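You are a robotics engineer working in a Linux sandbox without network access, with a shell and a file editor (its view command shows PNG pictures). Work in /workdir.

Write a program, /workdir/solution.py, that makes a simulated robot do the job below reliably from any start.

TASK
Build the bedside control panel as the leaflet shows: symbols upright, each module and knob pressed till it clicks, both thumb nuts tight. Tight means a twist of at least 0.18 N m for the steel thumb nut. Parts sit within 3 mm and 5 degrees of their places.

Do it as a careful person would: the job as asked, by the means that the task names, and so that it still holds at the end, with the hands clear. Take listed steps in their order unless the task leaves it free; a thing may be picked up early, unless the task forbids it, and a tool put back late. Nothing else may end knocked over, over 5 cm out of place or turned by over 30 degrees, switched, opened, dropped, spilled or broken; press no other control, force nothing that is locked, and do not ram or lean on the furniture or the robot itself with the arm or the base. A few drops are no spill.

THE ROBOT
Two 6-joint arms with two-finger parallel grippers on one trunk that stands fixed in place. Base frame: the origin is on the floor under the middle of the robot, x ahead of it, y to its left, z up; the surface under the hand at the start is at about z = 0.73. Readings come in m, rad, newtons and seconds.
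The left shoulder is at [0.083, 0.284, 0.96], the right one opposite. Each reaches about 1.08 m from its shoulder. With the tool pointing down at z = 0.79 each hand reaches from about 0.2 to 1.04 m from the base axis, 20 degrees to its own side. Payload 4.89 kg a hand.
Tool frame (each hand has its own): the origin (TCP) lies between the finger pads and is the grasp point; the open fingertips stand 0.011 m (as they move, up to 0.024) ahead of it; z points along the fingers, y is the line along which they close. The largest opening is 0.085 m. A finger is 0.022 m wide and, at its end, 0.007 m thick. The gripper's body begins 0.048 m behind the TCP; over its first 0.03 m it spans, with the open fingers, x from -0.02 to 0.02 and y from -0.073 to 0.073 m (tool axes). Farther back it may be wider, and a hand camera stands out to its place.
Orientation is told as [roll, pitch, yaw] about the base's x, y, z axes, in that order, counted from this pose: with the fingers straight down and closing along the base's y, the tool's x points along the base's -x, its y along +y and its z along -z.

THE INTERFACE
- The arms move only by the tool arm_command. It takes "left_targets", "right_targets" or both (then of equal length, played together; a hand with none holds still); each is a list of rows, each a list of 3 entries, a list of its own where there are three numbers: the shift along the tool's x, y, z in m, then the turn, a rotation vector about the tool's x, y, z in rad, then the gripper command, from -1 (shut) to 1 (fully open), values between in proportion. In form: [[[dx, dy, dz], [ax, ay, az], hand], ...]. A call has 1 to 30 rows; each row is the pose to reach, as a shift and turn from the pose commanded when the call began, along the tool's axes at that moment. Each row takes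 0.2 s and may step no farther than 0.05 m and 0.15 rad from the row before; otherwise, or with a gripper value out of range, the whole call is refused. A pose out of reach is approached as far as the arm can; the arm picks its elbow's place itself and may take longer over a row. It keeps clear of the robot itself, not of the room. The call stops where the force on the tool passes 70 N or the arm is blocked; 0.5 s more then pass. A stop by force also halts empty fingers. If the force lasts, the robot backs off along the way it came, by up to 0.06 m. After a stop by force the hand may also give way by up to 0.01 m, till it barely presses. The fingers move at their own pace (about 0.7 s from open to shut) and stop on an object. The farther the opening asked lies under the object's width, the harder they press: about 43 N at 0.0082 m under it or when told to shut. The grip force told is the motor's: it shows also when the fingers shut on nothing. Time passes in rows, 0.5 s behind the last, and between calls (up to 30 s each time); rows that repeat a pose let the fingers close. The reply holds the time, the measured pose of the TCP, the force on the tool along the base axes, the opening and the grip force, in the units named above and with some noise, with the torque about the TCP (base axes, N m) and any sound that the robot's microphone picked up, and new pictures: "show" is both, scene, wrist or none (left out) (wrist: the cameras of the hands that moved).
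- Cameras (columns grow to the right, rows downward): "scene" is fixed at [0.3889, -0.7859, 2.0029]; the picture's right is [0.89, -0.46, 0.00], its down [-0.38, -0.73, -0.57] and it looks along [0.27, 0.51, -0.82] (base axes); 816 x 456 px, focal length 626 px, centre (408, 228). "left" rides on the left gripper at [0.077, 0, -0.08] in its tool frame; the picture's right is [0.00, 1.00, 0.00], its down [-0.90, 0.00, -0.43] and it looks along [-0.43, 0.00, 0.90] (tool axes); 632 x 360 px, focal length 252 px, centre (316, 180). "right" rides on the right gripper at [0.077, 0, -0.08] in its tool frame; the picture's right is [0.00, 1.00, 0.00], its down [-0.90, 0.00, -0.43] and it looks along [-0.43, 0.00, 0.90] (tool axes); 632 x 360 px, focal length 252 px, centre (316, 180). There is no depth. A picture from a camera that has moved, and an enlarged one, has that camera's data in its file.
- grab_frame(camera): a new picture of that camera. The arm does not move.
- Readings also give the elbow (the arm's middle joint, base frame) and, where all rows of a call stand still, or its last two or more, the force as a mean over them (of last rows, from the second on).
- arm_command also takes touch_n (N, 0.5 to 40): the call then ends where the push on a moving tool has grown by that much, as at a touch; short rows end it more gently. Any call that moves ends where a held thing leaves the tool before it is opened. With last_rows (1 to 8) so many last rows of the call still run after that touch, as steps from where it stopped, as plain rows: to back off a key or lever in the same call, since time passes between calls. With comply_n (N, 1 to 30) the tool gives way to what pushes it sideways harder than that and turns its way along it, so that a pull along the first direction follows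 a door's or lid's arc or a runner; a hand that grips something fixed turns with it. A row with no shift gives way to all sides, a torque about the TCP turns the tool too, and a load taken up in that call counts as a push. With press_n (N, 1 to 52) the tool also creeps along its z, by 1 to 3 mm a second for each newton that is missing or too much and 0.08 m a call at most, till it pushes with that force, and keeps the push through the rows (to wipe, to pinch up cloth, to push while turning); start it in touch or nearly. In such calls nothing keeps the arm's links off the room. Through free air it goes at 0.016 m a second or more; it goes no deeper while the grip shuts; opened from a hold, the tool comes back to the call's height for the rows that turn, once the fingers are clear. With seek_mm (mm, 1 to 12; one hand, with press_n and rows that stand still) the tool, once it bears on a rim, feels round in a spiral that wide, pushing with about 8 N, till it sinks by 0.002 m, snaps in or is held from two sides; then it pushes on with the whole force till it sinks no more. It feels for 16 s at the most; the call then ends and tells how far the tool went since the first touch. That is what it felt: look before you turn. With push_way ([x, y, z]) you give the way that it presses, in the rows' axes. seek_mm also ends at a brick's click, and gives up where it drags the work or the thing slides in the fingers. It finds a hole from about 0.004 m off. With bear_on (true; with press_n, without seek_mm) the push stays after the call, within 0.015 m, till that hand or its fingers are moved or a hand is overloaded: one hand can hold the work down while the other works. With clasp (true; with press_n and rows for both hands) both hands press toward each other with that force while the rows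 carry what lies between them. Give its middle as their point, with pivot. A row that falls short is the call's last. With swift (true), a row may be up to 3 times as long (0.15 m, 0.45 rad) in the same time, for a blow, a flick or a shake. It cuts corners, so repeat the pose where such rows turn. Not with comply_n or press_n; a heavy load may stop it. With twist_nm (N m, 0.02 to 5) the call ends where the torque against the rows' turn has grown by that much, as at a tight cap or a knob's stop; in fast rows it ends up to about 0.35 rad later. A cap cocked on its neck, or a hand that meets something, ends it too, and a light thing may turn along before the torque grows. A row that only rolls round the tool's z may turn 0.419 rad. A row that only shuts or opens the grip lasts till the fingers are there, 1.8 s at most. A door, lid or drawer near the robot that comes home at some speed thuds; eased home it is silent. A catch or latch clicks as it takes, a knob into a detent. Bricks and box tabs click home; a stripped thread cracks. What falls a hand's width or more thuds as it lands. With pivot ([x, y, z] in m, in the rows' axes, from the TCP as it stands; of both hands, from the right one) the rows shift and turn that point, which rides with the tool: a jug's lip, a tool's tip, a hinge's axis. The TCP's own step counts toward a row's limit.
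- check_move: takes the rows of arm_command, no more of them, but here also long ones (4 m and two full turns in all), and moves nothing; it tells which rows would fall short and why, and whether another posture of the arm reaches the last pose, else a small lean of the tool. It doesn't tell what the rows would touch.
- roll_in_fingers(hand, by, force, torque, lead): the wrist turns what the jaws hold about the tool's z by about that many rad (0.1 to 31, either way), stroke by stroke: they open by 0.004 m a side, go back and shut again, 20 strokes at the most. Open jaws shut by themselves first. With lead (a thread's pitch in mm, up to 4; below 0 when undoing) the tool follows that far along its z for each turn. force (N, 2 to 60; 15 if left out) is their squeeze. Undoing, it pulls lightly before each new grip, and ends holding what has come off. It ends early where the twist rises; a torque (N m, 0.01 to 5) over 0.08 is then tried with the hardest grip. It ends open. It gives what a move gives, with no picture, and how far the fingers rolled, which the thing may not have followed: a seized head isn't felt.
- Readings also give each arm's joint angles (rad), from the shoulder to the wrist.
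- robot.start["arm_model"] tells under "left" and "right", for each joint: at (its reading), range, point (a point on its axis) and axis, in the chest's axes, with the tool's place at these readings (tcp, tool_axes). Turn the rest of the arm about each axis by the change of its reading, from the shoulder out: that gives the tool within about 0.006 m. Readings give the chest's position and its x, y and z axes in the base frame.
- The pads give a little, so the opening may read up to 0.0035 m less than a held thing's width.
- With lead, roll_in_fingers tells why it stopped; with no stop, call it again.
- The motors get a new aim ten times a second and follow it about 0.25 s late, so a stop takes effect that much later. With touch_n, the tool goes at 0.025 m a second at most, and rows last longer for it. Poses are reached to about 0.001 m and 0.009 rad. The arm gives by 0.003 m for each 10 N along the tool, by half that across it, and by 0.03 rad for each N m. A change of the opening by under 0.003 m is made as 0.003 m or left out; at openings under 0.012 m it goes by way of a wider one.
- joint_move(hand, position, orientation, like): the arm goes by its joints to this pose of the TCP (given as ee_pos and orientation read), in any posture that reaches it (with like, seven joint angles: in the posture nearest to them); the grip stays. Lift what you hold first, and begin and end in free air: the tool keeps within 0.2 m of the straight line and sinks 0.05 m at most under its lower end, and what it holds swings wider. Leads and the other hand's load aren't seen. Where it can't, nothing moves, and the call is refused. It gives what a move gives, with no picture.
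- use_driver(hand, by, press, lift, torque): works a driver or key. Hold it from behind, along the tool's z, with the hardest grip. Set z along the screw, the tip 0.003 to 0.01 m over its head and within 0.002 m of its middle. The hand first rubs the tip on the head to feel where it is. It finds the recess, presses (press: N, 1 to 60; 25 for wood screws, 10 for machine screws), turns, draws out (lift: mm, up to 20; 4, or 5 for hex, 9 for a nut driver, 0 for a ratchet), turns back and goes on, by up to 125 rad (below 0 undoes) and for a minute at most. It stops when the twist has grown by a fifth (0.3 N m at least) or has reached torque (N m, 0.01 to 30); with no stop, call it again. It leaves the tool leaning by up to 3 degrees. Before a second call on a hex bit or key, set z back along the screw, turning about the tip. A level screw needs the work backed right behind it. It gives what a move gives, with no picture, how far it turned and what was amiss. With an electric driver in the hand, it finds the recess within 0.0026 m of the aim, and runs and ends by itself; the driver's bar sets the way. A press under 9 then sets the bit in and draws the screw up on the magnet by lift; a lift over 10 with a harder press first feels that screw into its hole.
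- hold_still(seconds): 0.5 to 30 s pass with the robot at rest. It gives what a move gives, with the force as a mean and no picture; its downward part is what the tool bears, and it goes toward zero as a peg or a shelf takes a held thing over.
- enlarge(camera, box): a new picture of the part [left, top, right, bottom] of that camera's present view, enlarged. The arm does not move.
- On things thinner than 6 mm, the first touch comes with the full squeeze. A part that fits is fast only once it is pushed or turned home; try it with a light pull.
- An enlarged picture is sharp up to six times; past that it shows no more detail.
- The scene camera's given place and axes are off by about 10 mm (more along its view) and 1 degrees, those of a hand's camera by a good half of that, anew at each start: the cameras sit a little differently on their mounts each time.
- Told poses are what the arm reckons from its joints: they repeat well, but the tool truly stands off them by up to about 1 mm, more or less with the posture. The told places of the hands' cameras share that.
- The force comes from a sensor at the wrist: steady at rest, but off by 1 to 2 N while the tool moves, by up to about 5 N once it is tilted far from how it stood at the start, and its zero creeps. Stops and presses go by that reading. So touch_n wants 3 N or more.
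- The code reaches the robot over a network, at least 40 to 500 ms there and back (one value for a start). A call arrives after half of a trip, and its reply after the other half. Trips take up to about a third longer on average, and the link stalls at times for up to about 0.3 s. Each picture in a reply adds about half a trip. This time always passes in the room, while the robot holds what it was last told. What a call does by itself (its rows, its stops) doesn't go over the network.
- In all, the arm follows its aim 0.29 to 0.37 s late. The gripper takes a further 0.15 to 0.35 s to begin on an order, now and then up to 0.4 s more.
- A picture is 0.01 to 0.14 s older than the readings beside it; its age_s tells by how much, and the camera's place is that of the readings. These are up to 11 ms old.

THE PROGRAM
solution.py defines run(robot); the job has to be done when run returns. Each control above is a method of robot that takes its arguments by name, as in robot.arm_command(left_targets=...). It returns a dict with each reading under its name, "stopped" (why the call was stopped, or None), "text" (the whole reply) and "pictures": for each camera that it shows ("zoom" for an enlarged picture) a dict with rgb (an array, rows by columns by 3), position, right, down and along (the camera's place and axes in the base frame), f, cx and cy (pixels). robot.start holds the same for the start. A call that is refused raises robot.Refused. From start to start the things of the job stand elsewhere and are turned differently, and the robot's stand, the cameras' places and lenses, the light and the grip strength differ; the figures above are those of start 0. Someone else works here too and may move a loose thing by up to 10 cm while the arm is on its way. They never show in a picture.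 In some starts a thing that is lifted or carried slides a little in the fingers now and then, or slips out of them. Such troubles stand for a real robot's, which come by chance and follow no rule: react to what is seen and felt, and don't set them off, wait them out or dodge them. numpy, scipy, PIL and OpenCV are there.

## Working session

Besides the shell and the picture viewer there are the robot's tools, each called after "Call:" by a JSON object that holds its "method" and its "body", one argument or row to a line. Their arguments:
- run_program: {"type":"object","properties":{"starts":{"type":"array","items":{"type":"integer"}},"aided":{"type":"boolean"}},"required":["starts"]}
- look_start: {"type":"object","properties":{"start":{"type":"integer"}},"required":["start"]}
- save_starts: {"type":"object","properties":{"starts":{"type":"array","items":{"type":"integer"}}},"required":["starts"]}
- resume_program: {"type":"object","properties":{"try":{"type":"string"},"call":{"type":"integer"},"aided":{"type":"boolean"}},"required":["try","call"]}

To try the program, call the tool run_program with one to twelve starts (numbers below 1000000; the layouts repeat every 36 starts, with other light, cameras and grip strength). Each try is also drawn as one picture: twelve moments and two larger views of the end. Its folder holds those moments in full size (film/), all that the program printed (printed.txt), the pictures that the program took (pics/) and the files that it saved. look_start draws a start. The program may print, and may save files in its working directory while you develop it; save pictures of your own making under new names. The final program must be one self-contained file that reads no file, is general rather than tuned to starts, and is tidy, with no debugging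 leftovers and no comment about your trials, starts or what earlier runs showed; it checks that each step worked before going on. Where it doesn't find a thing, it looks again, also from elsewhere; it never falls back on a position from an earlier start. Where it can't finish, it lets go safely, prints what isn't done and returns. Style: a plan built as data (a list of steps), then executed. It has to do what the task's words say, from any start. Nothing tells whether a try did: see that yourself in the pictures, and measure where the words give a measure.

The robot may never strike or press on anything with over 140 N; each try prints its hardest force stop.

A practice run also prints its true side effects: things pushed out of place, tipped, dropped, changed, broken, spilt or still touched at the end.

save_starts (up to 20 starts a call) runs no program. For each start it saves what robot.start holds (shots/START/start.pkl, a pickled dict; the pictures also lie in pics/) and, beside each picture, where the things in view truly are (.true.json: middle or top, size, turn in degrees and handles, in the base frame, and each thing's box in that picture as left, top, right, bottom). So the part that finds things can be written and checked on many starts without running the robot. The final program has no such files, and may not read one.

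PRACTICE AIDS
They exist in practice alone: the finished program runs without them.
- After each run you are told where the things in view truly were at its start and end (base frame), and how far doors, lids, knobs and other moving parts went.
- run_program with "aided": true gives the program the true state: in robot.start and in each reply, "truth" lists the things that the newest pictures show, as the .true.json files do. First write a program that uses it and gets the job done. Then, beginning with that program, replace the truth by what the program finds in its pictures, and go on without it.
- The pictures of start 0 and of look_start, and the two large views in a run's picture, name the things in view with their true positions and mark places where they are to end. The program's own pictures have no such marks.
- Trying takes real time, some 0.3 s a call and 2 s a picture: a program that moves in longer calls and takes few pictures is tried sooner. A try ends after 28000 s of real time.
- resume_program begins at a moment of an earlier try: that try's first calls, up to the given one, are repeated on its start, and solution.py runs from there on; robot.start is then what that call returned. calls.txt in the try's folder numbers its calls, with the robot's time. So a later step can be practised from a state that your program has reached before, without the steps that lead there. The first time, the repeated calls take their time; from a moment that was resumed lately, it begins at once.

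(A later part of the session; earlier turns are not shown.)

View /workdir/dev/e317.png

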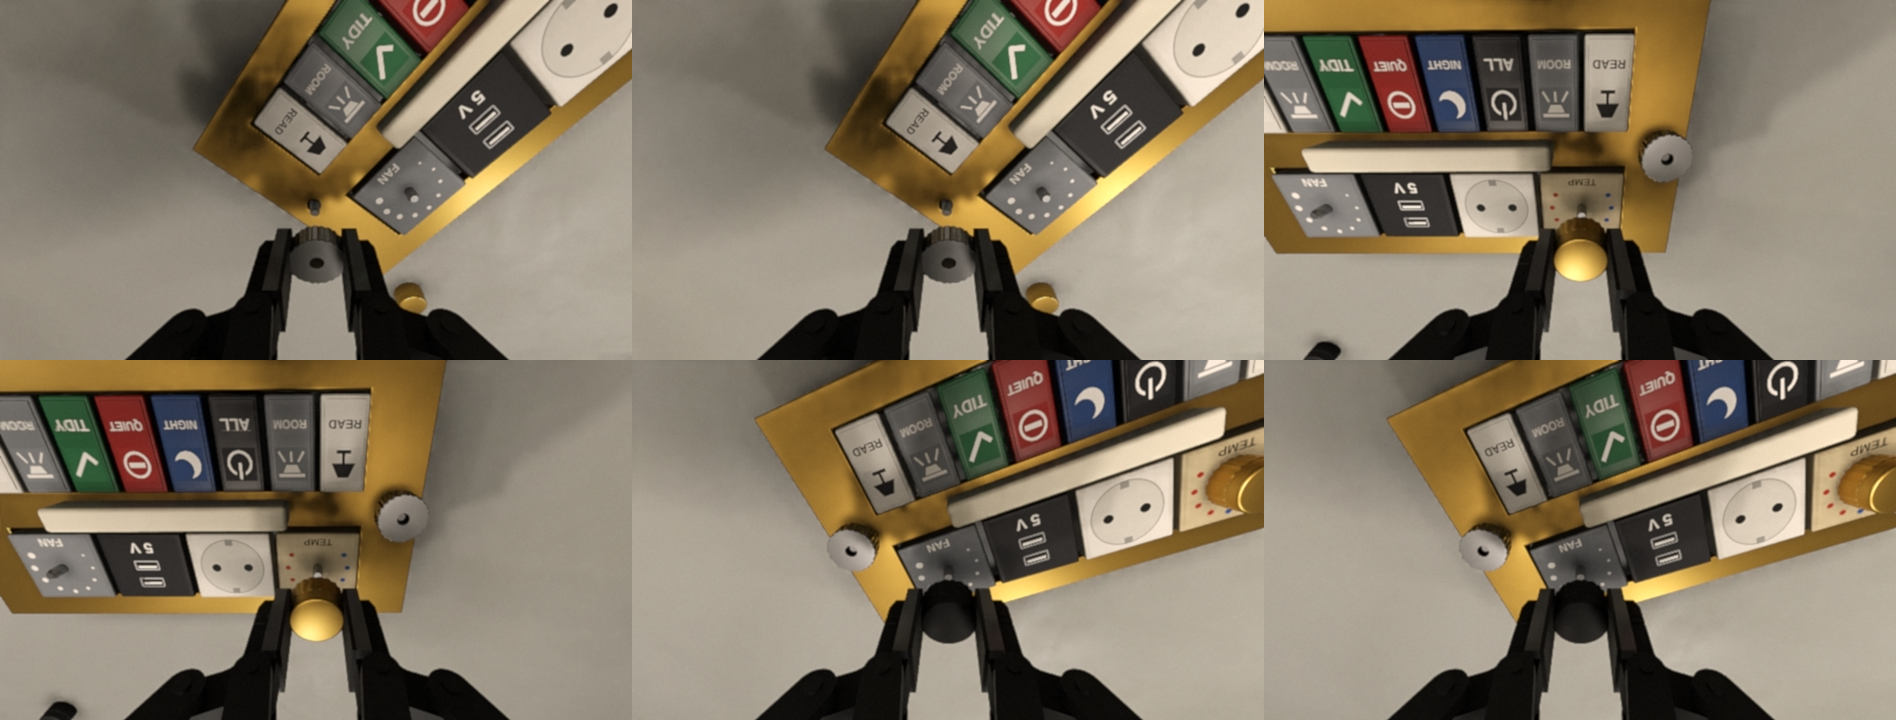

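View /workdir/dev/nuts.png

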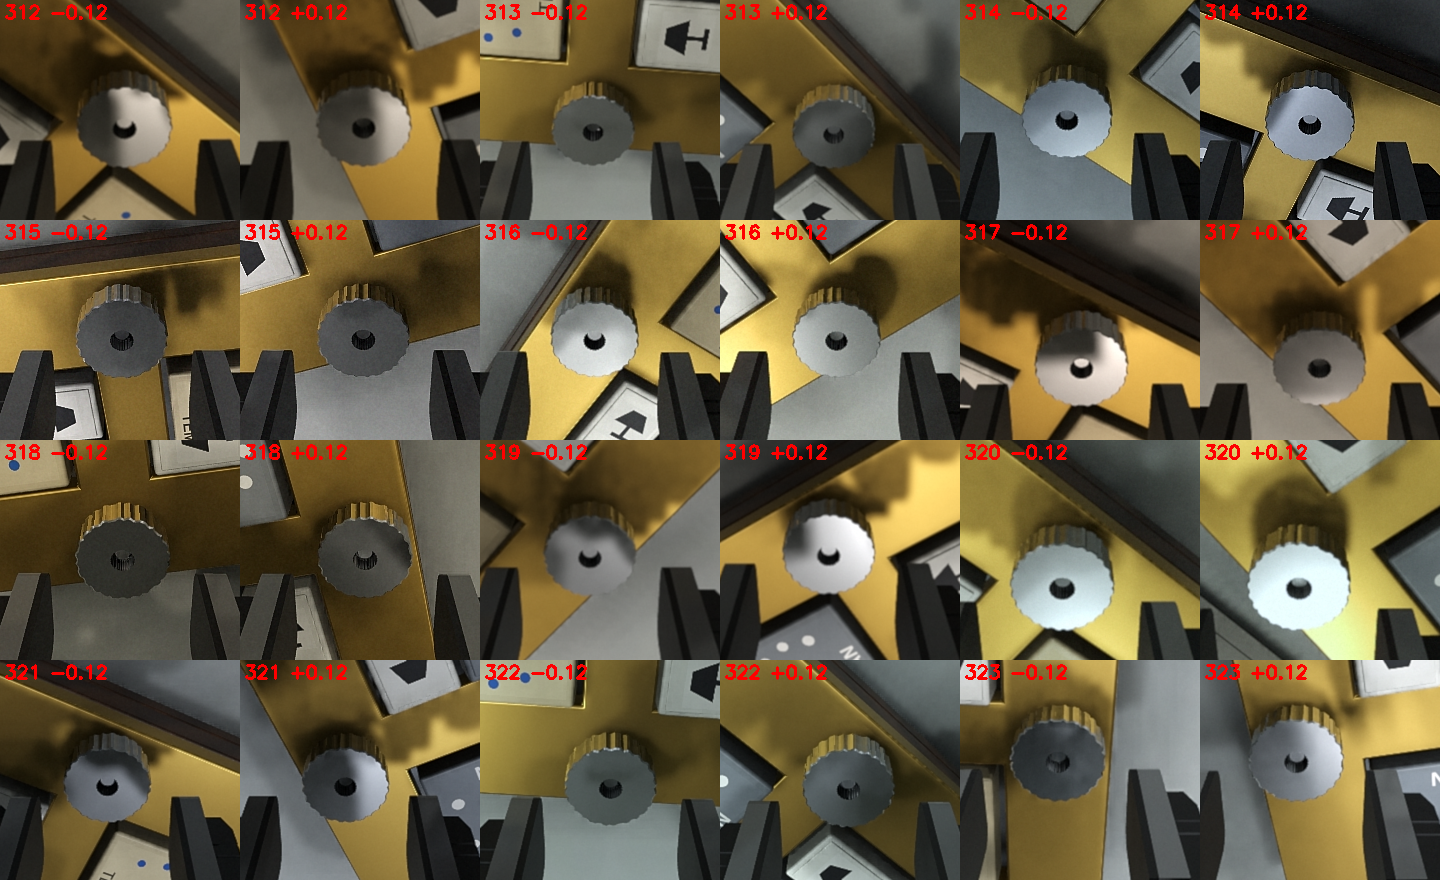

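Call:
{"method": "run_program", "body": {
  "starts": [324,325,326,327,328,329,330,331,332,333,334,335],
  "aided": false
}}

```text
start 324: the program ran to its end; ended at 1461 s after 631 calls; force stops 0; side effects: none; picture: runs/043_start324/film.png
truly, at the start (base frame, m): bedside panel base middle [0.675, -0.075, 0.752], turned -113.0 degrees; face plate middle [0.834, -0.457, 0.743], turned 3.0 degrees; reading lamp switch middle [0.904, 0.159, 0.741], turned -101.0 degrees; ceiling light switch middle [0.911, 0.211, 0.741], turned -83.0 degrees; master switch middle [0.737, 0.268, 0.741], turned 61.0 degrees; night light switch middle [0.974, 0.17, 0.741], turned 143.0 degrees; privacy switch middle [0.766, 0.171, 0.741], turned -6.0 degrees; maid call switch middle [0.8, 0.426, 0.741], turned 149.0 degrees; ceiling light switch middle [0.931, 0.288, 0.741], turned -127.0 degrees; reading lamp switch middle [0.872, 0.431, 0.741], turned -128.0 degrees; thermostat module middle [1.007, 0.289, 0.748], turned -142.0 degrees; thermostat knob middle [0.662, -0.343, 0.738], turned 170.0 degrees; socket module middle [0.673, 0.169, 0.744], turned 110.0 degrees; charger module middle [0.731, 0.347, 0.744], turned -173.0 degrees; fan speed module middle [0.873, 0.079, 0.748], turned 111.0 degrees; fan speed knob middle [0.929, -0.016, 0.738], turned -107.0 degrees
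truly, at the end (base frame, m): bedside panel base middle [0.674, -0.074, 0.752], turned -113.0 degrees; face plate middle [0.674, -0.075, 0.769], turned 67.0 degrees; reading lamp switch middle [0.678, 0.021, 0.756], turned -112.0 degrees; ceiling light switch middle [0.668, -0.002, 0.756], turned -114.0 degrees; master switch middle [0.658, -0.026, 0.756], turned -113.0 degrees; night light switch middle [0.648, -0.049, 0.756], turned -113.0 degrees; privacy switch middle [0.638, -0.073, 0.756], turned -113.0 degrees; maid call switch middle [0.628, -0.096, 0.756], turned -113.0 degrees; ceiling light switch middle [0.618, -0.12, 0.756], turned -113.0 degrees; reading lamp switch middle [0.608, -0.143, 0.756], turned -113.0 degrees; thermostat module middle [0.735, -0.017, 0.76], turned -114.0 degrees; thermostat knob middle [0.735, -0.017, 0.778], turned -155.0 degrees; socket module middle [0.716, -0.064, 0.756], turned 67.0 degrees; charger module middle [0.696, -0.111, 0.756], turned -113.0 degrees; fan speed module middle [0.676, -0.158, 0.76], turned -113.0 degrees; fan speed knob middle [0.676, -0.158, 0.778], turned -104.0 degrees
Trying again: the night light switch is no longer where it was.
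Trying again: the reading lamp switch is no longer where it was.
A thumb nut is tight at 0.38 N m.
A thumb nut is tight at 0.37 N m.
The panel is built.

start 325: the program ran to its end; ended at 1420 s after 634 calls; force stops 0; side effects: none; picture: runs/043_start325/film.png
truly, at the start (base frame, m): bedside panel base middle [0.867, 0.001, 0.752], turned -98.0 degrees; face plate middle [0.936, -0.365, 0.743], turned -130.0 degrees; reading lamp switch middle [1.002, 0.038, 0.741], turned 48.0 degrees; ceiling light switch middle [0.795, 0.467, 0.741], turned -7.0 degrees; master switch middle [0.626, 0.044, 0.741], turned -35.0 degrees; night light switch middle [0.718, 0.334, 0.741], turned 71.0 degrees; privacy switch middle [0.882, 0.533, 0.741], turned -137.0 degrees; maid call switch middle [0.884, 0.226, 0.741], turned -65.0 degrees; ceiling light switch middle [0.952, 0.421, 0.741], turned -110.0 degrees; reading lamp switch middle [0.804, 0.344, 0.741], turned -7.0 degrees; thermostat module middle [0.767, 0.262, 0.748], turned -103.0 degrees; thermostat knob middle [0.733, -0.245, 0.738], turned -15.0 degrees; socket module middle [0.722, 0.459, 0.744], turned 123.0 degrees; charger module middle [0.87, 0.39, 0.744], turned 66.0 degrees; fan speed module middle [0.996, 0.237, 0.748], turned 143.0 degrees; fan speed knob middle [0.69, 0.128, 0.738], turned -167.0 degrees
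truly, at the end (base frame, m): bedside panel base middle [0.81, 0.002, 0.752], turned -97.0 degrees; face plate middle [0.81, 0.003, 0.769], turned -98.0 degrees; reading lamp switch middle [0.788, 0.095, 0.756], turned -97.0 degrees; ceiling light switch middle [0.768, -0.057, 0.756], turned -98.0 degrees; master switch middle [0.782, 0.044, 0.756], turned -98.0 degrees; night light switch middle [0.778, 0.019, 0.756], turned -97.0 degrees; privacy switch middle [0.775, -0.006, 0.756], turned -98.0 degrees; maid call switch middle [0.772, -0.032, 0.756], turned -97.0 degrees; ceiling light switch middle [0.785, 0.069, 0.756], turned -98.0 degrees; reading lamp switch middle [0.765, -0.082, 0.756], turned -97.0 degrees; thermostat module middle [0.854, 0.073, 0.76], turned -97.0 degrees; thermostat knob middle [0.854, 0.073, 0.778], turned 9.0 degrees; socket module middle [0.847, 0.023, 0.756], turned 83.0 degrees; charger module middle [0.841, -0.028, 0.756], turned -98.0 degrees; fan speed module middle [0.834, -0.078, 0.76], turned -97.0 degrees; fan speed knob middle [0.834, -0.078, 0.778], turned -167.0 degrees
Trying again: the fan speed module is no longer where it was.
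Trying again: the night light switch slipped out of the fingers.
A thumb nut is tight at 0.41 N m.
A thumb nut is tight at 0.46 N m.
The panel is built.

start 326: the program ran to its end; ended at 1740 s after 715 calls; force stops 0; side effects: none; picture: runs/043_start326/film.png
truly, at the start (base frame, m): bedside panel base middle [0.605, -0.001, 0.752], turned 8.0 degrees; face plate middle [0.871, -0.474, 0.743], turned 128.0 degrees; reading lamp switch middle [0.67, 0.309, 0.741], turned -83.0 degrees; ceiling light switch middle [0.858, 0.247, 0.741], turned 121.0 degrees; master switch middle [0.774, 0.22, 0.741], turned 178.0 degrees; night light switch middle [0.87, 0.331, 0.741], turned -42.0 degrees; privacy switch middle [0.643, 0.127, 0.741], turned 103.0 degrees; maid call switch middle [0.749, -0.169, 0.741], turned 132.0 degrees; ceiling light switch middle [0.804, 0.025, 0.741], turned -178.0 degrees; reading lamp switch middle [0.717, 0.251, 0.741], turned 81.0 degrees; thermostat module middle [0.885, 0.093, 0.748], turned -133.0 degrees; thermostat knob middle [0.641, -0.299, 0.738], turned 146.0 degrees; socket module middle [0.899, -0.038, 0.744], turned 69.0 degrees; charger module middle [0.561, 0.157, 0.744], turned -12.0 degrees; fan speed module middle [0.648, -0.175, 0.748], turned -103.0 degrees; fan speed knob middle [0.88, -0.108, 0.738], turned 79.0 degrees
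truly, at the end (base frame, m): bedside panel base middle [0.605, -0.002, 0.752], turned 8.0 degrees; face plate middle [0.606, -0.002, 0.769], turned 8.0 degrees; reading lamp switch middle [0.698, -0.023, 0.756], turned 8.0 degrees; ceiling light switch middle [0.672, -0.027, 0.756], turned 8.0 degrees; master switch middle [0.571, -0.041, 0.756], turned 8.0 degrees; night light switch middle [0.596, -0.037, 0.756], turned 8.0 degrees; privacy switch middle [0.622, -0.034, 0.756], turned 8.0 degrees; maid call switch middle [0.647, -0.03, 0.756], turned 8.0 degrees; ceiling light switch middle [0.546, -0.044, 0.756], turned 8.0 degrees; reading lamp switch middle [0.521, -0.047, 0.756], turned 7.0 degrees; thermostat module middle [0.524, 0.022, 0.76], turned 8.0 degrees; thermostat knob middle [0.524, 0.022, 0.778], turned 133.0 degrees; socket module middle [0.575, 0.029, 0.756], turned 7.0 degrees; charger module middle [0.625, 0.035, 0.756], turned 7.0 degrees; fan speed module middle [0.676, 0.042, 0.76], turned 8.0 degrees; fan speed knob middle [0.676, 0.042, 0.778], turned 22.0 degrees
Trying again: the fan speed module slipped out of the fingers.
Trying again: the ceiling light switch slipped out of the fingers.
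Trying again: the fingers missed the face plate.
Trying again: the steel thumb nut slipped out of the fingers.
A thumb nut is tight at 0.42 N m.
A thumb nut is tight at 0.45 N m.
The panel is built.

start 327: the program ran to its end; ended at 1194 s after 546 calls; force stops 0; side effects: none; picture: runs/043_start327/film.png
truly, at the start (base frame, m): bedside panel base middle [0.745, -0.009, 0.752], turned -96.0 degrees; face plate middle [0.785, -0.391, 0.743], turned 84.0 degrees; reading lamp switch middle [0.905, 0.374, 0.741], turned -6.0 degrees; ceiling light switch middle [0.538, 0.42, 0.741], turned 12.0 degrees; master switch middle [0.616, 0.106, 0.741], turned -18.0 degrees; night light switch middle [0.643, 0.448, 0.741], turned 73.0 degrees; privacy switch middle [0.878, 0.073, 0.741], turned -32.0 degrees; maid call switch middle [1.039, 0.297, 0.741], turned 39.0 degrees; ceiling light switch middle [0.766, 0.386, 0.741], turned -132.0 degrees; reading lamp switch middle [0.896, 0.203, 0.741], turned -116.0 degrees; thermostat module middle [0.616, 0.212, 0.748], turned -146.0 degrees; thermostat knob middle [0.618, 0.035, 0.738], turned -20.0 degrees; socket module middle [0.843, 0.462, 0.744], turned -130.0 degrees; charger module middle [0.954, 0.272, 0.744], turned -79.0 degrees; fan speed module middle [0.751, 0.252, 0.748], turned -17.0 degrees; fan speed knob middle [0.563, -0.116, 0.738], turned 100.0 degrees
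truly, at the end (base frame, m): bedside panel base middle [0.744, -0.009, 0.752], turned -96.0 degrees; face plate middle [0.745, -0.009, 0.769], turned 84.0 degrees; reading lamp switch middle [0.719, 0.083, 0.756], turned -96.0 degrees; ceiling light switch middle [0.717, 0.058, 0.756], turned -96.0 degrees; master switch middle [0.714, 0.032, 0.756], turned -95.0 degrees; night light switch middle [0.711, 0.007, 0.756], turned -96.0 degrees; privacy switch middle [0.709, -0.018, 0.756], turned -96.0 degrees; maid call switch middle [0.706, -0.044, 0.756], turned -95.0 degrees; ceiling light switch middle [0.704, -0.069, 0.756], turned -96.0 degrees; reading lamp switch middle [0.701, -0.095, 0.756], turned -96.0 degrees; thermostat module middle [0.786, 0.063, 0.76], turned -96.0 degrees; thermostat knob middle [0.786, 0.063, 0.778], turned -80.0 degrees; socket module middle [0.78, 0.013, 0.756], turned -96.0 degrees; charger module middle [0.775, -0.038, 0.756], turned -96.0 degrees; fan speed module middle [0.77, -0.089, 0.76], turned -96.0 degrees; fan speed knob middle [0.77, -0.089, 0.778], turned 68.0 degrees
A thumb nut is tight at 0.42 N m.
A thumb nut is tight at 0.42 N m.
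The panel is built.

start 328: the program ran to its end; ended at 1198 s after 551 calls; force stops 0; side effects: none; picture: runs/043_start328/film.png
truly, at the start (base frame, m): bedside panel base middle [0.565, -0.102, 0.752], turned -166.0 degrees; face plate middle [0.692, -0.415, 0.743], turned 122.0 degrees; reading lamp switch middle [0.64, 0.3, 0.741], turned -10.0 degrees; ceiling light switch middle [0.842, 0.064, 0.741], turned 139.0 degrees; master switch middle [0.799, 0.323, 0.741], turned -176.0 degrees; night light switch middle [0.803, 0.232, 0.741], turned -102.0 degrees; privacy switch middle [0.981, 0.237, 0.741], turned 27.0 degrees; maid call switch middle [0.688, 0.111, 0.741], turned 180.0 degrees; ceiling light switch middle [0.634, 0.182, 0.741], turned -22.0 degrees; reading lamp switch middle [0.706, 0.22, 0.741], turned 43.0 degrees; thermostat module middle [0.611, 0.38, 0.748], turned -35.0 degrees; thermostat knob middle [0.849, -0.1, 0.738], turned 11.0 degrees; socket module middle [0.774, 0.138, 0.744], turned -88.0 degrees; charger module middle [0.734, 0.366, 0.744], turned -17.0 degrees; fan speed module middle [0.767, -0.089, 0.748], turned -143.0 degrees; fan speed knob middle [0.786, -0.156, 0.738], turned 63.0 degrees
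truly, at the end (base frame, m): bedside panel base middle [0.565, -0.102, 0.752], turned -166.0 degrees; face plate middle [0.566, -0.102, 0.769], turned -166.0 degrees; reading lamp switch middle [0.47, -0.091, 0.756], turned -166.0 degrees; ceiling light switch middle [0.495, -0.085, 0.756], turned -166.0 degrees; master switch middle [0.594, -0.06, 0.756], turned -166.0 degrees; night light switch middle [0.569, -0.066, 0.756], turned -166.0 degrees; privacy switch middle [0.544, -0.072, 0.756], turned -166.0 degrees; maid call switch middle [0.52, -0.079, 0.756], turned -166.0 degrees; ceiling light switch middle [0.619, -0.054, 0.756], turned -166.0 degrees; reading lamp switch middle [0.643, -0.048, 0.756], turned -166.0 degrees; thermostat module middle [0.648, -0.117, 0.76], turned -166.0 degrees; thermostat knob middle [0.648, -0.117, 0.778], turned -30.0 degrees; socket module middle [0.598, -0.129, 0.756], turned -166.0 degrees; charger module middle [0.549, -0.142, 0.756], turned -166.0 degrees; fan speed module middle [0.499, -0.154, 0.761], turned -166.0 degrees; fan speed knob middle [0.499, -0.154, 0.779], turned 108.0 degrees
A thumb nut is tight at 0.45 N m.
A thumb nut is tight at 0.41 N m.
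The panel is built.

start 329: the program ran to its end; ended at 1336 s after 576 calls; force stops 0; side effects: none; picture: runs/043_start329/film.png
truly, at the start (base frame, m): bedside panel base middle [0.87, -0.023, 0.752], turned -172.0 degrees; face plate middle [0.759, -0.43, 0.743], turned -36.0 degrees; reading lamp switch middle [0.68, -0.001, 0.741], turned 168.0 degrees; ceiling light switch middle [0.759, 0.104, 0.741], turned -101.0 degrees; master switch middle [0.749, 0.246, 0.741], turned -62.0 degrees; night light switch middle [0.893, 0.271, 0.741], turned -36.0 degrees; privacy switch middle [1.045, 0.348, 0.741], turned -177.0 degrees; maid call switch middle [0.829, 0.442, 0.741], turned 28.0 degrees; ceiling light switch middle [0.827, 0.3, 0.744], turned -80.0 degrees; reading lamp switch middle [0.935, 0.359, 0.741], turned -112.0 degrees; thermostat module middle [0.648, 0.27, 0.748], turned -40.0 degrees; thermostat knob middle [0.62, -0.235, 0.738], turned 57.0 degrees; socket module middle [0.984, 0.195, 0.744], turned 34.0 degrees; charger module middle [1.005, 0.424, 0.744], turned 111.0 degrees; fan speed module middle [0.863, 0.19, 0.748], turned -164.0 degrees; fan speed knob middle [0.824, -0.205, 0.738], turned 15.0 degrees
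truly, at the end (base frame, m): bedside panel base middle [0.752, -0.062, 0.752], turned -171.0 degrees; face plate middle [0.752, -0.062, 0.769], turned 9.0 degrees; reading lamp switch middle [0.835, -0.014, 0.756], turned -171.0 degrees; ceiling light switch middle [0.684, -0.038, 0.756], turned -171.0 degrees; master switch middle [0.785, -0.022, 0.757], turned -171.0 degrees; night light switch middle [0.76, -0.026, 0.756], turned -170.0 degrees; privacy switch middle [0.734, -0.03, 0.756], turned -171.0 degrees; maid call switch middle [0.709, -0.034, 0.756], turned -171.0 degrees; ceiling light switch middle [0.81, -0.018, 0.756], turned -171.0 degrees; reading lamp switch middle [0.659, -0.042, 0.756], turned -171.0 degrees; thermostat module middle [0.833, -0.083, 0.761], turned -170.0 degrees; thermostat knob middle [0.833, -0.083, 0.779], turned 10.0 degrees; socket module middle [0.783, -0.091, 0.756], turned 9.0 degrees; charger module middle [0.733, -0.099, 0.756], turned -171.0 degrees; fan speed module middle [0.682, -0.107, 0.76], turned -171.0 degrees; fan speed knob middle [0.682, -0.107, 0.778], turned 78.0 degrees
Trying again: the reading lamp switch is no longer where it was.
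A thumb nut is tight at 0.46 N m.
A thumb nut is tight at 0.42 N m.
The panel is built.

start 330: the program ran to its end; ended at 1125 s after 547 calls; force stops 0; side effects: none; picture: runs/043_start330/film.png
truly, at the start (base frame, m): bedside panel base middle [0.6, -0.112, 0.752], turned -99.0 degrees; face plate middle [0.717, -0.453, 0.743], turned -166.0 degrees; reading lamp switch middle [0.444, -0.013, 0.741], turned 84.0 degrees; ceiling light switch middle [0.544, 0.434, 0.741], turned 159.0 degrees; master switch middle [0.662, 0.296, 0.741], turned -27.0 degrees; night light switch middle [0.472, 0.322, 0.741], turned 137.0 degrees; privacy switch middle [0.715, 0.173, 0.741], turned 163.0 degrees; maid call switch middle [0.412, 0.11, 0.741], turned 0.0 degrees; ceiling light switch middle [0.612, 0.378, 0.741], turned -138.0 degrees; reading lamp switch middle [0.636, 0.213, 0.741], turned 52.0 degrees; thermostat module middle [0.52, 0.148, 0.748], turned -25.0 degrees; thermostat knob middle [0.737, -0.288, 0.738], turned -175.0 degrees; socket module middle [0.776, 0.294, 0.744], turned 135.0 degrees; charger module middle [0.71, 0.101, 0.744], turned 17.0 degrees; fan speed module middle [0.74, -0.131, 0.748], turned 171.0 degrees; fan speed knob middle [0.442, -0.181, 0.738], turned -26.0 degrees
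truly, at the end (base frame, m): bedside panel base middle [0.599, -0.111, 0.752], turned -99.0 degrees; face plate middle [0.6, -0.112, 0.769], turned -99.0 degrees; reading lamp switch middle [0.58, -0.018, 0.756], turned -99.0 degrees; ceiling light switch middle [0.576, -0.043, 0.756], turned -99.0 degrees; master switch middle [0.572, -0.068, 0.756], turned -99.0 degrees; night light switch middle [0.568, -0.093, 0.756], turned -99.0 degrees; privacy switch middle [0.564, -0.118, 0.756], turned -99.0 degrees; maid call switch middle [0.56, -0.144, 0.756], turned -100.0 degrees; ceiling light switch middle [0.556, -0.169, 0.756], turned -100.0 degrees; reading lamp switch middle [0.551, -0.194, 0.756], turned -99.0 degrees; thermostat module middle [0.645, -0.041, 0.761], turned -99.0 degrees; thermostat knob middle [0.645, -0.041, 0.78], turned 164.0 degrees; socket module middle [0.637, -0.092, 0.756], turned 81.0 degrees; charger module middle [0.629, -0.142, 0.756], turned -99.0 degrees; fan speed module middle [0.621, -0.192, 0.76], turned -99.0 degrees; fan speed knob middle [0.621, -0.192, 0.778], turned 26.0 degrees
Trying again: the fingers missed the face plate.
A thumb nut is tight at 0.35 N m.
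A thumb nut is tight at 0.37 N m.
The panel is built.

start 331: the program ran to its end; ended at 1368 s after 577 calls; force stops 0; side effects: none; picture: runs/043_start331/film.png
truly, at the start (base frame, m): bedside panel base middle [0.659, -0.102, 0.752], turned 126.0 degrees; face plate middle [0.734, -0.452, 0.743], turned -171.0 degrees; reading lamp switch middle [0.931, 0.414, 0.741], turned -38.0 degrees; ceiling light switch middle [0.727, 0.309, 0.741], turned -59.0 degrees; master switch middle [0.741, 0.377, 0.741], turned 92.0 degrees; night light switch middle [0.802, 0.156, 0.741], turned -163.0 degrees; privacy switch middle [0.929, 0.046, 0.741], turned -146.0 degrees; maid call switch middle [0.925, -0.041, 0.741], turned 169.0 degrees; ceiling light switch middle [0.653, 0.191, 0.741], turned -100.0 degrees; reading lamp switch middle [0.854, 0.274, 0.741], turned -4.0 degrees; thermostat module middle [1.017, 0.289, 0.748], turned 4.0 degrees; thermostat knob middle [0.843, -0.088, 0.738], turned -165.0 degrees; socket module middle [0.891, 0.137, 0.744], turned 44.0 degrees; charger module middle [0.92, 0.221, 0.744], turned -147.0 degrees; fan speed module middle [0.849, 0.052, 0.748], turned 1.0 degrees; fan speed knob middle [0.877, -0.267, 0.738], turned 73.0 degrees
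truly, at the end (base frame, m): bedside panel base middle [0.659, -0.102, 0.752], turned 126.0 degrees; face plate middle [0.659, -0.103, 0.769], turned 126.0 degrees; reading lamp switch middle [0.739, -0.154, 0.756], turned 126.0 degrees; ceiling light switch middle [0.649, -0.031, 0.756], turned 126.0 degrees; master switch middle [0.709, -0.113, 0.756], turned 126.0 degrees; night light switch middle [0.694, -0.092, 0.756], turned 126.0 degrees; privacy switch middle [0.679, -0.072, 0.756], turned 126.0 degrees; maid call switch middle [0.664, -0.051, 0.756], turned 126.0 degrees; ceiling light switch middle [0.724, -0.133, 0.756], turned 126.0 degrees; reading lamp switch middle [0.634, -0.01, 0.756], turned 126.0 degrees; thermostat module middle [0.677, -0.184, 0.76], turned 127.0 degrees; thermostat knob middle [0.677, -0.184, 0.778], turned -121.0 degrees; socket module middle [0.647, -0.143, 0.756], turned 126.0 degrees; charger module middle [0.616, -0.102, 0.756], turned 126.0 degrees; fan speed module middle [0.586, -0.061, 0.761], turned 126.0 degrees; fan speed knob middle [0.586, -0.061, 0.779], turned 74.0 degrees
Trying again: the socket module slipped out of the fingers.
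A thumb nut is tight at 0.42 N m.
A thumb nut is tight at 0.40 N m.
The panel is built.

start 332: the program ran to its end; ended at 1258 s after 596 calls; force stops 0; side effects: none; picture: runs/043_start332/film.png
truly, at the start (base frame, m): bedside panel base middle [0.624, 0.02, 0.752], turned 3.0 degrees; face plate middle [0.837, -0.441, 0.743], turned -29.0 degrees; reading lamp switch middle [0.812, 0.393, 0.741], turned -72.0 degrees; ceiling light switch middle [0.719, -0.229, 0.741], turned -103.0 degrees; master switch middle [0.839, 0.059, 0.741], turned -109.0 degrees; night light switch middle [0.899, -0.131, 0.741], turned 52.0 degrees; privacy switch middle [0.928, 0.242, 0.741], turned -156.0 degrees; maid call switch middle [0.828, 0.229, 0.741], turned 101.0 degrees; ceiling light switch middle [0.725, 0.371, 0.741], turned 24.0 degrees; reading lamp switch middle [0.612, 0.337, 0.741], turned 22.0 degrees; thermostat module middle [0.745, 0.214, 0.748], turned -68.0 degrees; thermostat knob middle [0.937, -0.066, 0.738], turned 33.0 degrees; socket module middle [0.934, 0.159, 0.744], turned -126.0 degrees; charger module middle [0.8, 0.316, 0.744], turned 154.0 degrees; fan speed module middle [0.808, -0.145, 0.748], turned -115.0 degrees; fan speed knob middle [0.947, -0.199, 0.738], turned 98.0 degrees
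truly, at the end (base frame, m): bedside panel base middle [0.624, 0.021, 0.752], turned 3.0 degrees; face plate middle [0.625, 0.021, 0.769], turned 3.0 degrees; reading lamp switch middle [0.715, -0.009, 0.756], turned 3.0 degrees; ceiling light switch middle [0.689, -0.01, 0.756], turned 3.0 degrees; master switch middle [0.588, -0.015, 0.756], turned 3.0 degrees; night light switch middle [0.613, -0.014, 0.756], turned 3.0 degrees; privacy switch middle [0.639, -0.013, 0.756], turned 3.0 degrees; maid call switch middle [0.664, -0.011, 0.756], turned 3.0 degrees; ceiling light switch middle [0.562, -0.017, 0.756], turned 3.0 degrees; reading lamp switch middle [0.537, -0.018, 0.756], turned 3.0 degrees; thermostat module middle [0.546, 0.051, 0.76], turned 3.0 degrees; thermostat knob middle [0.546, 0.051, 0.778], turned 49.0 degrees; socket module middle [0.597, 0.053, 0.756], turned -177.0 degrees; charger module middle [0.648, 0.056, 0.756], turned 3.0 degrees; fan speed module middle [0.699, 0.059, 0.761], turned 3.0 degrees; fan speed knob middle [0.699, 0.059, 0.779], turned 159.0 degrees
A thumb nut is tight at 0.46 N m.
A thumb nut is tight at 0.49 N m.
The panel is built.

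start 333: the program ran to its end; ended at 1240 s after 574 calls; force stops 0; side effects: none; picture: runs/043_start333/film.png
truly, at the start (base frame, m): bedside panel base middle [0.727, -0.053, 0.752], turned -96.0 degrees; face plate middle [0.686, -0.513, 0.743], turned 46.0 degrees; reading lamp switch middle [0.866, -0.048, 0.741], turned -115.0 degrees; ceiling light switch middle [0.51, 0.302, 0.741], turned -36.0 degrees; master switch middle [0.677, 0.247, 0.741], turned -87.0 degrees; night light switch middle [0.594, 0.291, 0.741], turned -167.0 degrees; privacy switch middle [0.541, 0.044, 0.741], turned 90.0 degrees; maid call switch middle [0.598, -0.106, 0.741], turned -9.0 degrees; ceiling light switch middle [0.751, 0.289, 0.741], turned 79.0 degrees; reading lamp switch middle [0.905, 0.323, 0.741], turned 180.0 degrees; thermostat module middle [0.82, 0.404, 0.748], turned 19.0 degrees; thermostat knob middle [0.527, -0.316, 0.738], turned 19.0 degrees; socket module middle [0.849, 0.242, 0.744], turned 165.0 degrees; charger module middle [0.602, 0.206, 0.744], turned -1.0 degrees; fan speed module middle [0.744, 0.162, 0.748], turned -81.0 degrees; fan speed knob middle [0.851, 0.019, 0.738], turned -70.0 degrees
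truly, at the end (base frame, m): bedside panel base middle [0.726, -0.053, 0.752], turned -96.0 degrees; face plate middle [0.727, -0.052, 0.769], turned 84.0 degrees; reading lamp switch middle [0.684, -0.138, 0.756], turned -96.0 degrees; ceiling light switch middle [0.686, -0.113, 0.756], turned -96.0 degrees; master switch middle [0.696, -0.011, 0.756], turned -96.0 degrees; night light switch middle [0.694, -0.037, 0.756], turned -95.0 degrees; privacy switch middle [0.691, -0.062, 0.756], turned -96.0 degrees; maid call switch middle [0.689, -0.087, 0.756], turned -95.0 degrees; ceiling light switch middle [0.699, 0.014, 0.756], turned -96.0 degrees; reading lamp switch middle [0.701, 0.04, 0.756], turned -95.0 degrees; thermostat module middle [0.767, 0.02, 0.76], turned -96.0 degrees; thermostat knob middle [0.767, 0.02, 0.778], turned 19.0 degrees; socket module middle [0.762, -0.03, 0.756], turned 84.0 degrees; charger module middle [0.757, -0.081, 0.756], turned -95.0 degrees; fan speed module middle [0.753, -0.132, 0.761], turned -96.0 degrees; fan speed knob middle [0.753, -0.132, 0.779], turned -74.0 degrees
A thumb nut is tight at 0.37 N m.
A thumb nut is tight at 0.38 N m.
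The panel is built.

start 334: the program ran to its end; ended at 1399 s after 608 calls; force stops 0; side effects: none; picture: runs/043_start334/film.png
truly, at the start (base frame, m): bedside panel base middle [0.786, -0.102, 0.752], turned -83.0 degrees; face plate middle [0.821, -0.45, 0.743], turned 161.0 degrees; reading lamp switch middle [0.737, 0.193, 0.741], turned 1.0 degrees; ceiling light switch middle [0.594, 0.254, 0.741], turned -18.0 degrees; master switch middle [0.835, 0.438, 0.741], turned -66.0 degrees; night light switch middle [0.905, 0.091, 0.741], turned 40.0 degrees; privacy switch middle [0.574, 0.043, 0.741], turned -123.0 degrees; maid call switch middle [0.926, -0.006, 0.741], turned -1.0 degrees; ceiling light switch middle [0.679, 0.257, 0.741], turned 74.0 degrees; reading lamp switch middle [0.783, 0.094, 0.741], turned 141.0 degrees; thermostat module middle [0.84, 0.293, 0.748], turned -65.0 degrees; thermostat knob middle [0.92, -0.193, 0.738], turned -48.0 degrees; socket module middle [0.941, -0.124, 0.744], turned 95.0 degrees; charger module middle [0.926, 0.252, 0.744], turned 23.0 degrees; fan speed module middle [1.049, 0.127, 0.748], turned -13.0 degrees; fan speed knob middle [0.646, -0.216, 0.738], turned 97.0 degrees
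truly, at the end (base frame, m): bedside panel base middle [0.786, -0.102, 0.752], turned -83.0 degrees; face plate middle [0.787, -0.102, 0.769], turned 97.0 degrees; reading lamp switch middle [0.742, -0.017, 0.756], turned -83.0 degrees; ceiling light switch middle [0.745, -0.042, 0.756], turned -84.0 degrees; master switch middle [0.748, -0.068, 0.756], turned -83.0 degrees; night light switch middle [0.751, -0.093, 0.756], turned -84.0 degrees; privacy switch middle [0.754, -0.118, 0.756], turned -83.0 degrees; maid call switch middle [0.757, -0.144, 0.756], turned -84.0 degrees; ceiling light switch middle [0.76, -0.169, 0.756], turned -83.0 degrees; reading lamp switch middle [0.763, -0.194, 0.756], turned -83.0 degrees; thermostat module middle [0.811, -0.022, 0.76], turned -83.0 degrees; thermostat knob middle [0.811, -0.022, 0.778], turned -37.0 degrees; socket module middle [0.817, -0.072, 0.756], turned 97.0 degrees; charger module middle [0.823, -0.123, 0.756], turned -84.0 degrees; fan speed module middle [0.829, -0.174, 0.761], turned -84.0 degrees; fan speed knob middle [0.829, -0.174, 0.779], turned 101.0 degrees
Trying again: the face plate slipped out of the fingers.
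Trying again: the face plate slipped out of the fingers.
Trying again: the face plate slipped out of the fingers.
A thumb nut is tight at 0.41 N m.
A thumb nut is tight at 0.41 N m.
The panel is built.

start 335: the program ran to its end; ended at 1212 s after 578 calls; force stops 0; side effects: none; picture: runs/043_start335/film.png
truly, at the start (base frame, m): bedside panel base middle [0.782, -0.018, 0.752], turned -90.0 degrees; face plate middle [0.866, -0.41, 0.743], turned 64.0 degrees; reading lamp switch middle [0.944, 0.376, 0.741], turned 18.0 degrees; ceiling light switch middle [0.568, 0.119, 0.741], turned -98.0 degrees; master switch middle [0.774, 0.466, 0.741], turned -164.0 degrees; night light switch middle [0.78, 0.216, 0.741], turned 61.0 degrees; privacy switch middle [0.636, 0.186, 0.741], turned -10.0 degrees; maid call switch middle [0.84, 0.284, 0.741], turned 115.0 degrees; ceiling light switch middle [0.94, 0.241, 0.741], turned -94.0 degrees; reading lamp switch middle [0.8, 0.37, 0.741], turned -145.0 degrees; thermostat module middle [0.872, 0.206, 0.748], turned -104.0 degrees; thermostat knob middle [0.578, 0.029, 0.738], turned 161.0 degrees; socket module middle [0.918, -0.053, 0.744], turned -5.0 degrees; charger module middle [0.931, 0.083, 0.744], turned -119.0 degrees; fan speed module middle [0.649, -0.03, 0.748], turned 133.0 degrees; fan speed knob middle [0.922, -0.15, 0.738], turned -1.0 degrees
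truly, at the end (base frame, m): bedside panel base middle [0.781, -0.017, 0.752], turned -90.0 degrees; face plate middle [0.781, -0.017, 0.769], turned 90.0 degrees; reading lamp switch middle [0.747, -0.107, 0.756], turned -91.0 degrees; ceiling light switch middle [0.747, 0.046, 0.756], turned -90.0 degrees; master switch middle [0.747, 0.021, 0.756], turned -90.0 degrees; night light switch middle [0.747, -0.005, 0.756], turned -90.0 degrees; privacy switch middle [0.747, -0.03, 0.756], turned -90.0 degrees; maid call switch middle [0.747, -0.056, 0.756], turned -90.0 degrees; ceiling light switch middle [0.747, -0.081, 0.756], turned -90.0 degrees; reading lamp switch middle [0.747, 0.072, 0.756], turned -90.0 degrees; thermostat module middle [0.815, 0.059, 0.76], turned -90.0 degrees; thermostat knob middle [0.815, 0.059, 0.778], turned 158.0 degrees; socket module middle [0.815, 0.008, 0.756], turned -90.0 degrees; charger module middle [0.815, -0.043, 0.756], turned -90.0 degrees; fan speed module middle [0.815, -0.094, 0.76], turned -90.0 degrees; fan speed knob middle [0.815, -0.094, 0.778], turned 7.0 degrees
A thumb nut is tight at 0.46 N m.
A thumb nut is tight at 0.49 N m.
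Trying again: the fingers missed the fan speed knob.
The panel is built.
```

```bash
cd /workdir; for s in 330 327; do echo == $s; tail -36 runs/043_start$s/calls.txt | awk '{printf "%s:%s:%s ", $1,$2,substr($4,1,3)}'; echo; done
python - <<'EOF'
import glob,cv2,numpy as np
ims=[]
for s in (330,327,328):
    z=sorted(glob.glob(f'runs/043_start{s}/pics/*zoom.png'))[-4:]
    print(s,[p.split('/')[-1] for p in z])
    row=[]
    for p in z:
        im=cv2.imread(p)[40:320,156:476].copy(); cv2.putText(im,f'{s} '+p.split('/')[-1][:3],(4,18),0,.6,(0,0,255),2); row.append(im)
    ims.append(np.hstack(row))
cv2.imwrite('dev/k330.png',np.vstack(ims))
EOF
```

```text
== 330
512:1065.4:arm 513:1066.3:arm 514:1067.8:arm 515:1068.9:arm 516:1069.1:enl 517:1071.0:arm 518:1071.1:enl 519:1076.0:arm 520:1077.6:arm 521:1078.9:arm 522:1081.0:arm 523:1081.2:gra 524:1081.4:gra 525:1084.3:arm 526:1086.9:arm 527:1089.6:arm 528:1091.9:arm 529:1093.0:arm 530:1094.2:arm 531:1094.3:enl 532:1096.6:arm 533:1096.8:enl 534:1101.6:arm 535:1103.0:arm 536:1104.3:arm 537:1106.6:arm 538:1106.8:gra 539:1107.1:gra 540:1109.9:arm 541:1111.7:arm 542:1116.4:arm 543:1117.7:arm 544:1118.8:arm 545:1119.0:enl 546:1123.0:arm 547:1124.7:arm 
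== 327
511:1129.8:arm 512:1131.3:arm 513:1132.6:arm 514:1132.9:enl 515:1135.3:arm 516:1135.6:enl 517:1140.7:arm 518:1142.4:arm 519:1143.8:arm 520:1146.7:arm 521:1147.0:gra 522:1147.4:gra 523:1150.5:arm 524:1153.2:arm 525:1156.1:arm 526:1158.5:arm 527:1159.7:arm 528:1161.0:arm 529:1161.3:enl 530:1163.9:arm 531:1164.2:enl 532:1169.2:arm 533:1170.7:arm 534:1172.2:arm 535:1174.3:arm 536:1174.5:gra 537:1175.0:gra 538:1178.0:arm 539:1180.8:arm 540:1183.7:arm 541:1186.0:arm 542:1187.3:arm 543:1188.6:arm 544:1188.9:enl 545:1192.1:arm 546:1194.0:arm 
330 ['572_zoom.png', '586_zoom.png', '588_zoom.png', '600_zoom.png']
327 ['570_zoom.png', '583_zoom.png', '585_zoom.png', '599_zoom.png']
328 ['576_zoom.png', '590_zoom.png', '592_zoom.png', '604_zoom.png']
```

View /workdir/dev/k330.png

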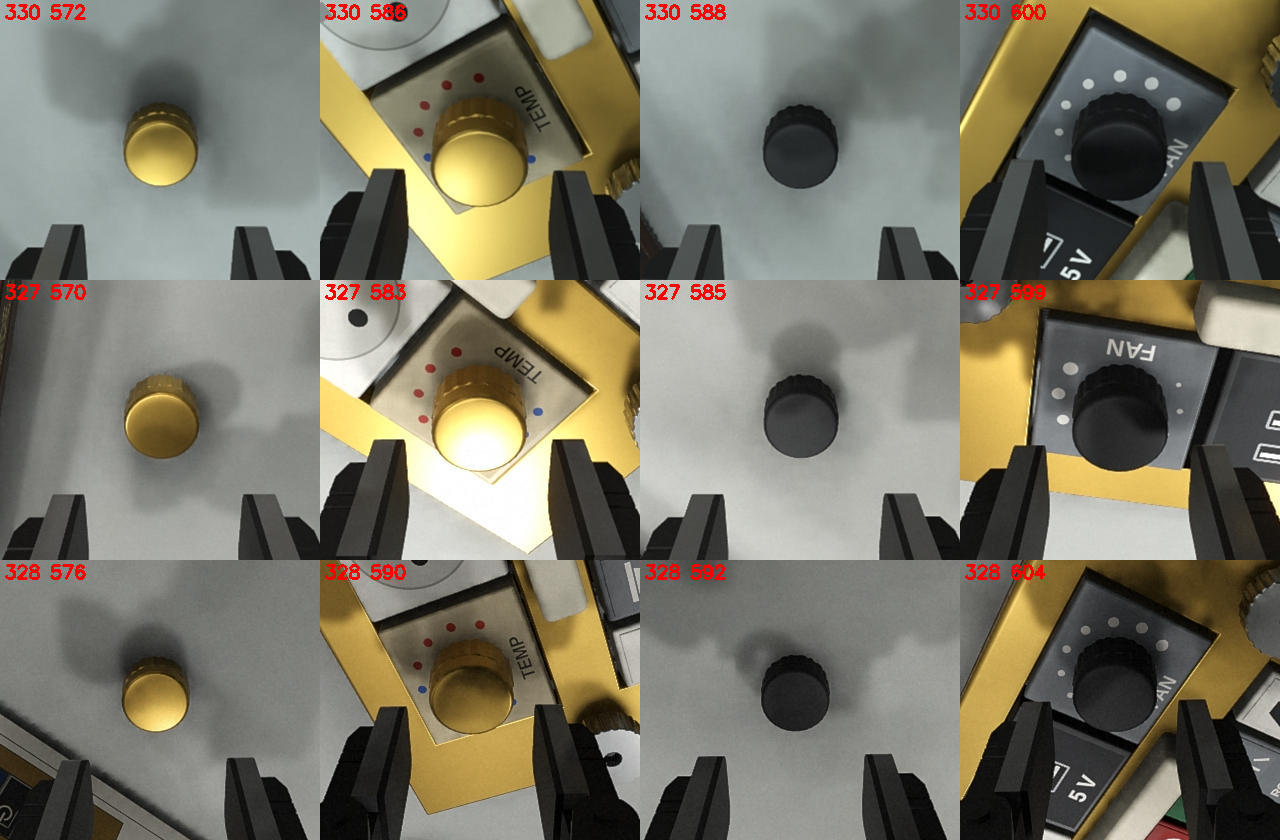

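View /workdir/runs/043_start329/film.png

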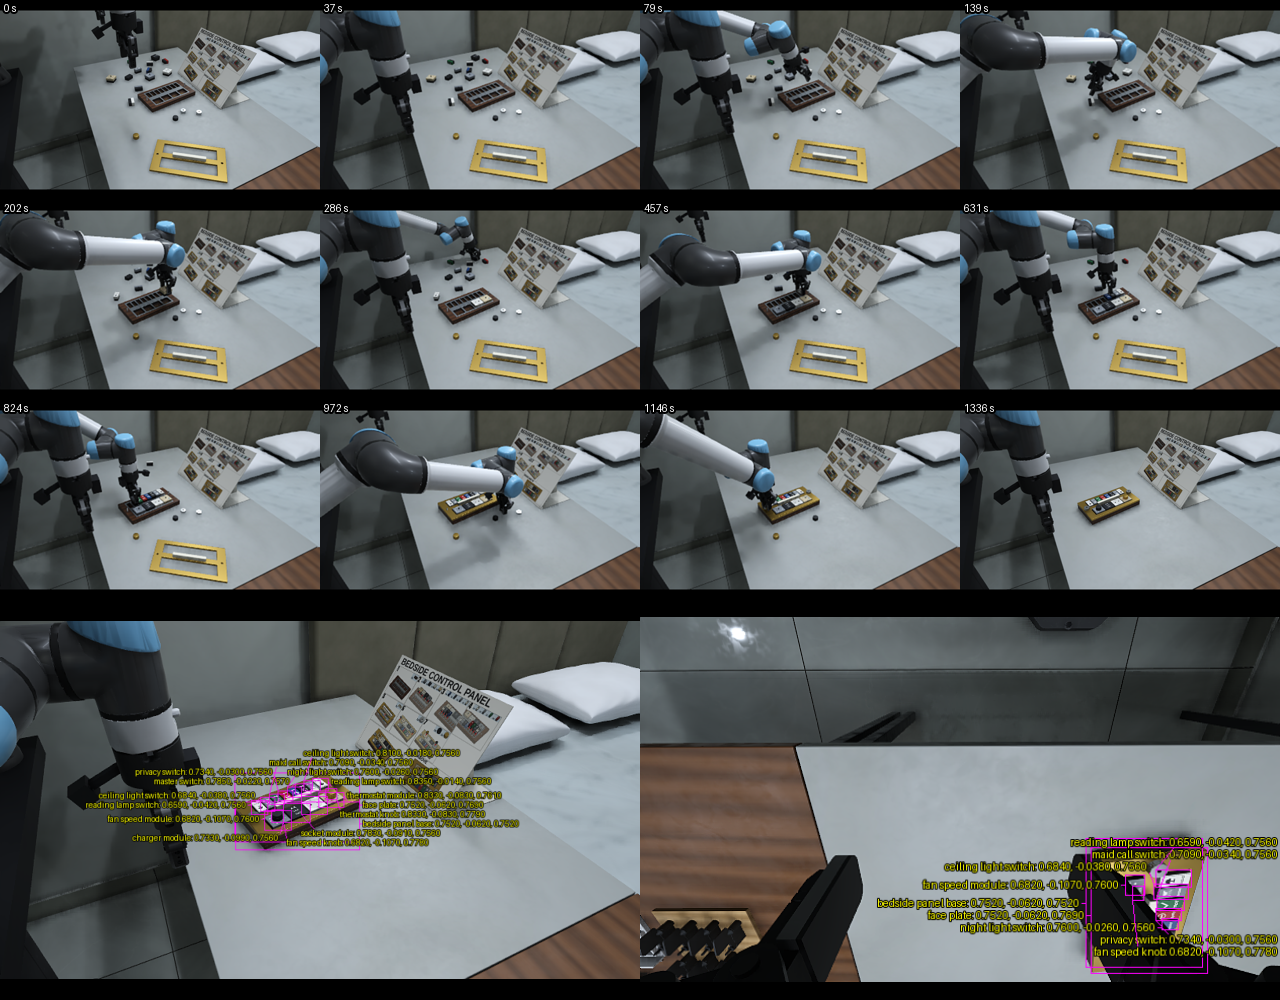

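```bash
cd /workdir; python - <<'EOF'
import glob,cv2,numpy as np,json
d='runs/043_start334'
calls=[l.split() for l in open(d+'/calls.txt')]
fs=sorted(glob.glob(d+'/pics/*.png'),key=lambda p:int(p.split('/')[-1].split('_')[0]))
pc=[c for c in calls if c[-1] in('grab_frame','enlarge')]
fs=fs[-len(pc):]
sel=[(c,f) for c,f in zip(pc,fs)][-42:-14]
ims=[]
for c,f in sel:
    im=cv2.resize(cv2.imread(f),(316,180)); cv2.putText(im,f'{c[0]} {c[1]}s',(4,16),0,.5,(0,0,255),2); ims.append(im)
while len(ims)%5: ims.append(0*ims[0])
cv2.imwrite('dev/p334.png',np.vstack([np.hstack(ims[i:i+5]) for i in range(0,len(ims),5)]))
a,b=int(sel[0][0][0]),int(sel[-1][0][0])
print(' '.join(f'{c[0]}:{c[1]}:{c[-1][:3]}' for c in calls if c[0].isdigit() and a<=int(c[0])<=b))
EOF
```

```text
359:809.5:enl 360:812.5:arm 361:812.8:enl 362:818.1:arm 363:820.5:arm 364:822.1:arm 365:824.1:arm 366:824.5:gra 367:829.7:arm 368:831.2:arm 369:832.8:arm 370:838.3:arm 371:841.4:arm 372:841.8:enl 373:847.0:arm 374:849.1:arm 375:850.8:arm 376:854.4:arm 377:854.8:gra 378:859.9:arm 379:861.5:arm 380:863.0:arm 381:866.0:arm 382:869.4:arm 383:869.7:enl 384:874.4:arm 385:876.5:arm 386:878.1:arm 387:882.8:arm 388:883.2:gra 389:883.8:gra 390:884.4:enl 391:888.5:arm 392:891.5:arm 393:894.5:arm 394:896.9:arm 395:898.3:arm 396:899.6:arm 397:900.0:enl 398:904.6:arm 399:905.0:gra 400:909.7:arm 401:911.2:arm 402:912.5:arm 403:914.1:arm 404:915.9:arm 405:916.3:gra 406:920.7:arm 407:921.1:gra 408:926.9:arm 409:930.4:arm 410:930.8:gra 411:939.5:arm 412:939.9:gra 413:944.6:arm 414:946.2:arm 415:947.6:arm 416:949.1:arm 417:951.0:arm 418:951.4:gra 419:955.9:arm 420:956.2:gra 421:962.0:arm 422:965.4:arm 423:965.8:gra 424:975.2:arm 425:975.5:gra 426:980.2:arm 427:981.8:arm 428:983.0:arm 429:984.5:arm 430:986.3:arm 431:986.7:gra 432:991.1:arm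 433:991.5:gra 434:997.4:arm 435:1000.8:arm 436:1001.2:gra 437:1010.2:arm 438:1010.6:gra 439:1015.3:arm 440:1017.1:arm 441:1018.6:arm 442:1021.6:arm 443:1022.0:gra 444:1022.5:gra 445:1026.1:arm 446:1029.4:arm 447:1032.4:arm 448:1034.8:arm 449:1036.1:arm 450:1037.5:arm 451:1037.8:gra 452:1040.2:arm 453:1040.6:enl 454:1046.0:arm 455:1048.0:arm 456:1049.5:arm 457:1051.5:arm 458:1051.9:gra
```

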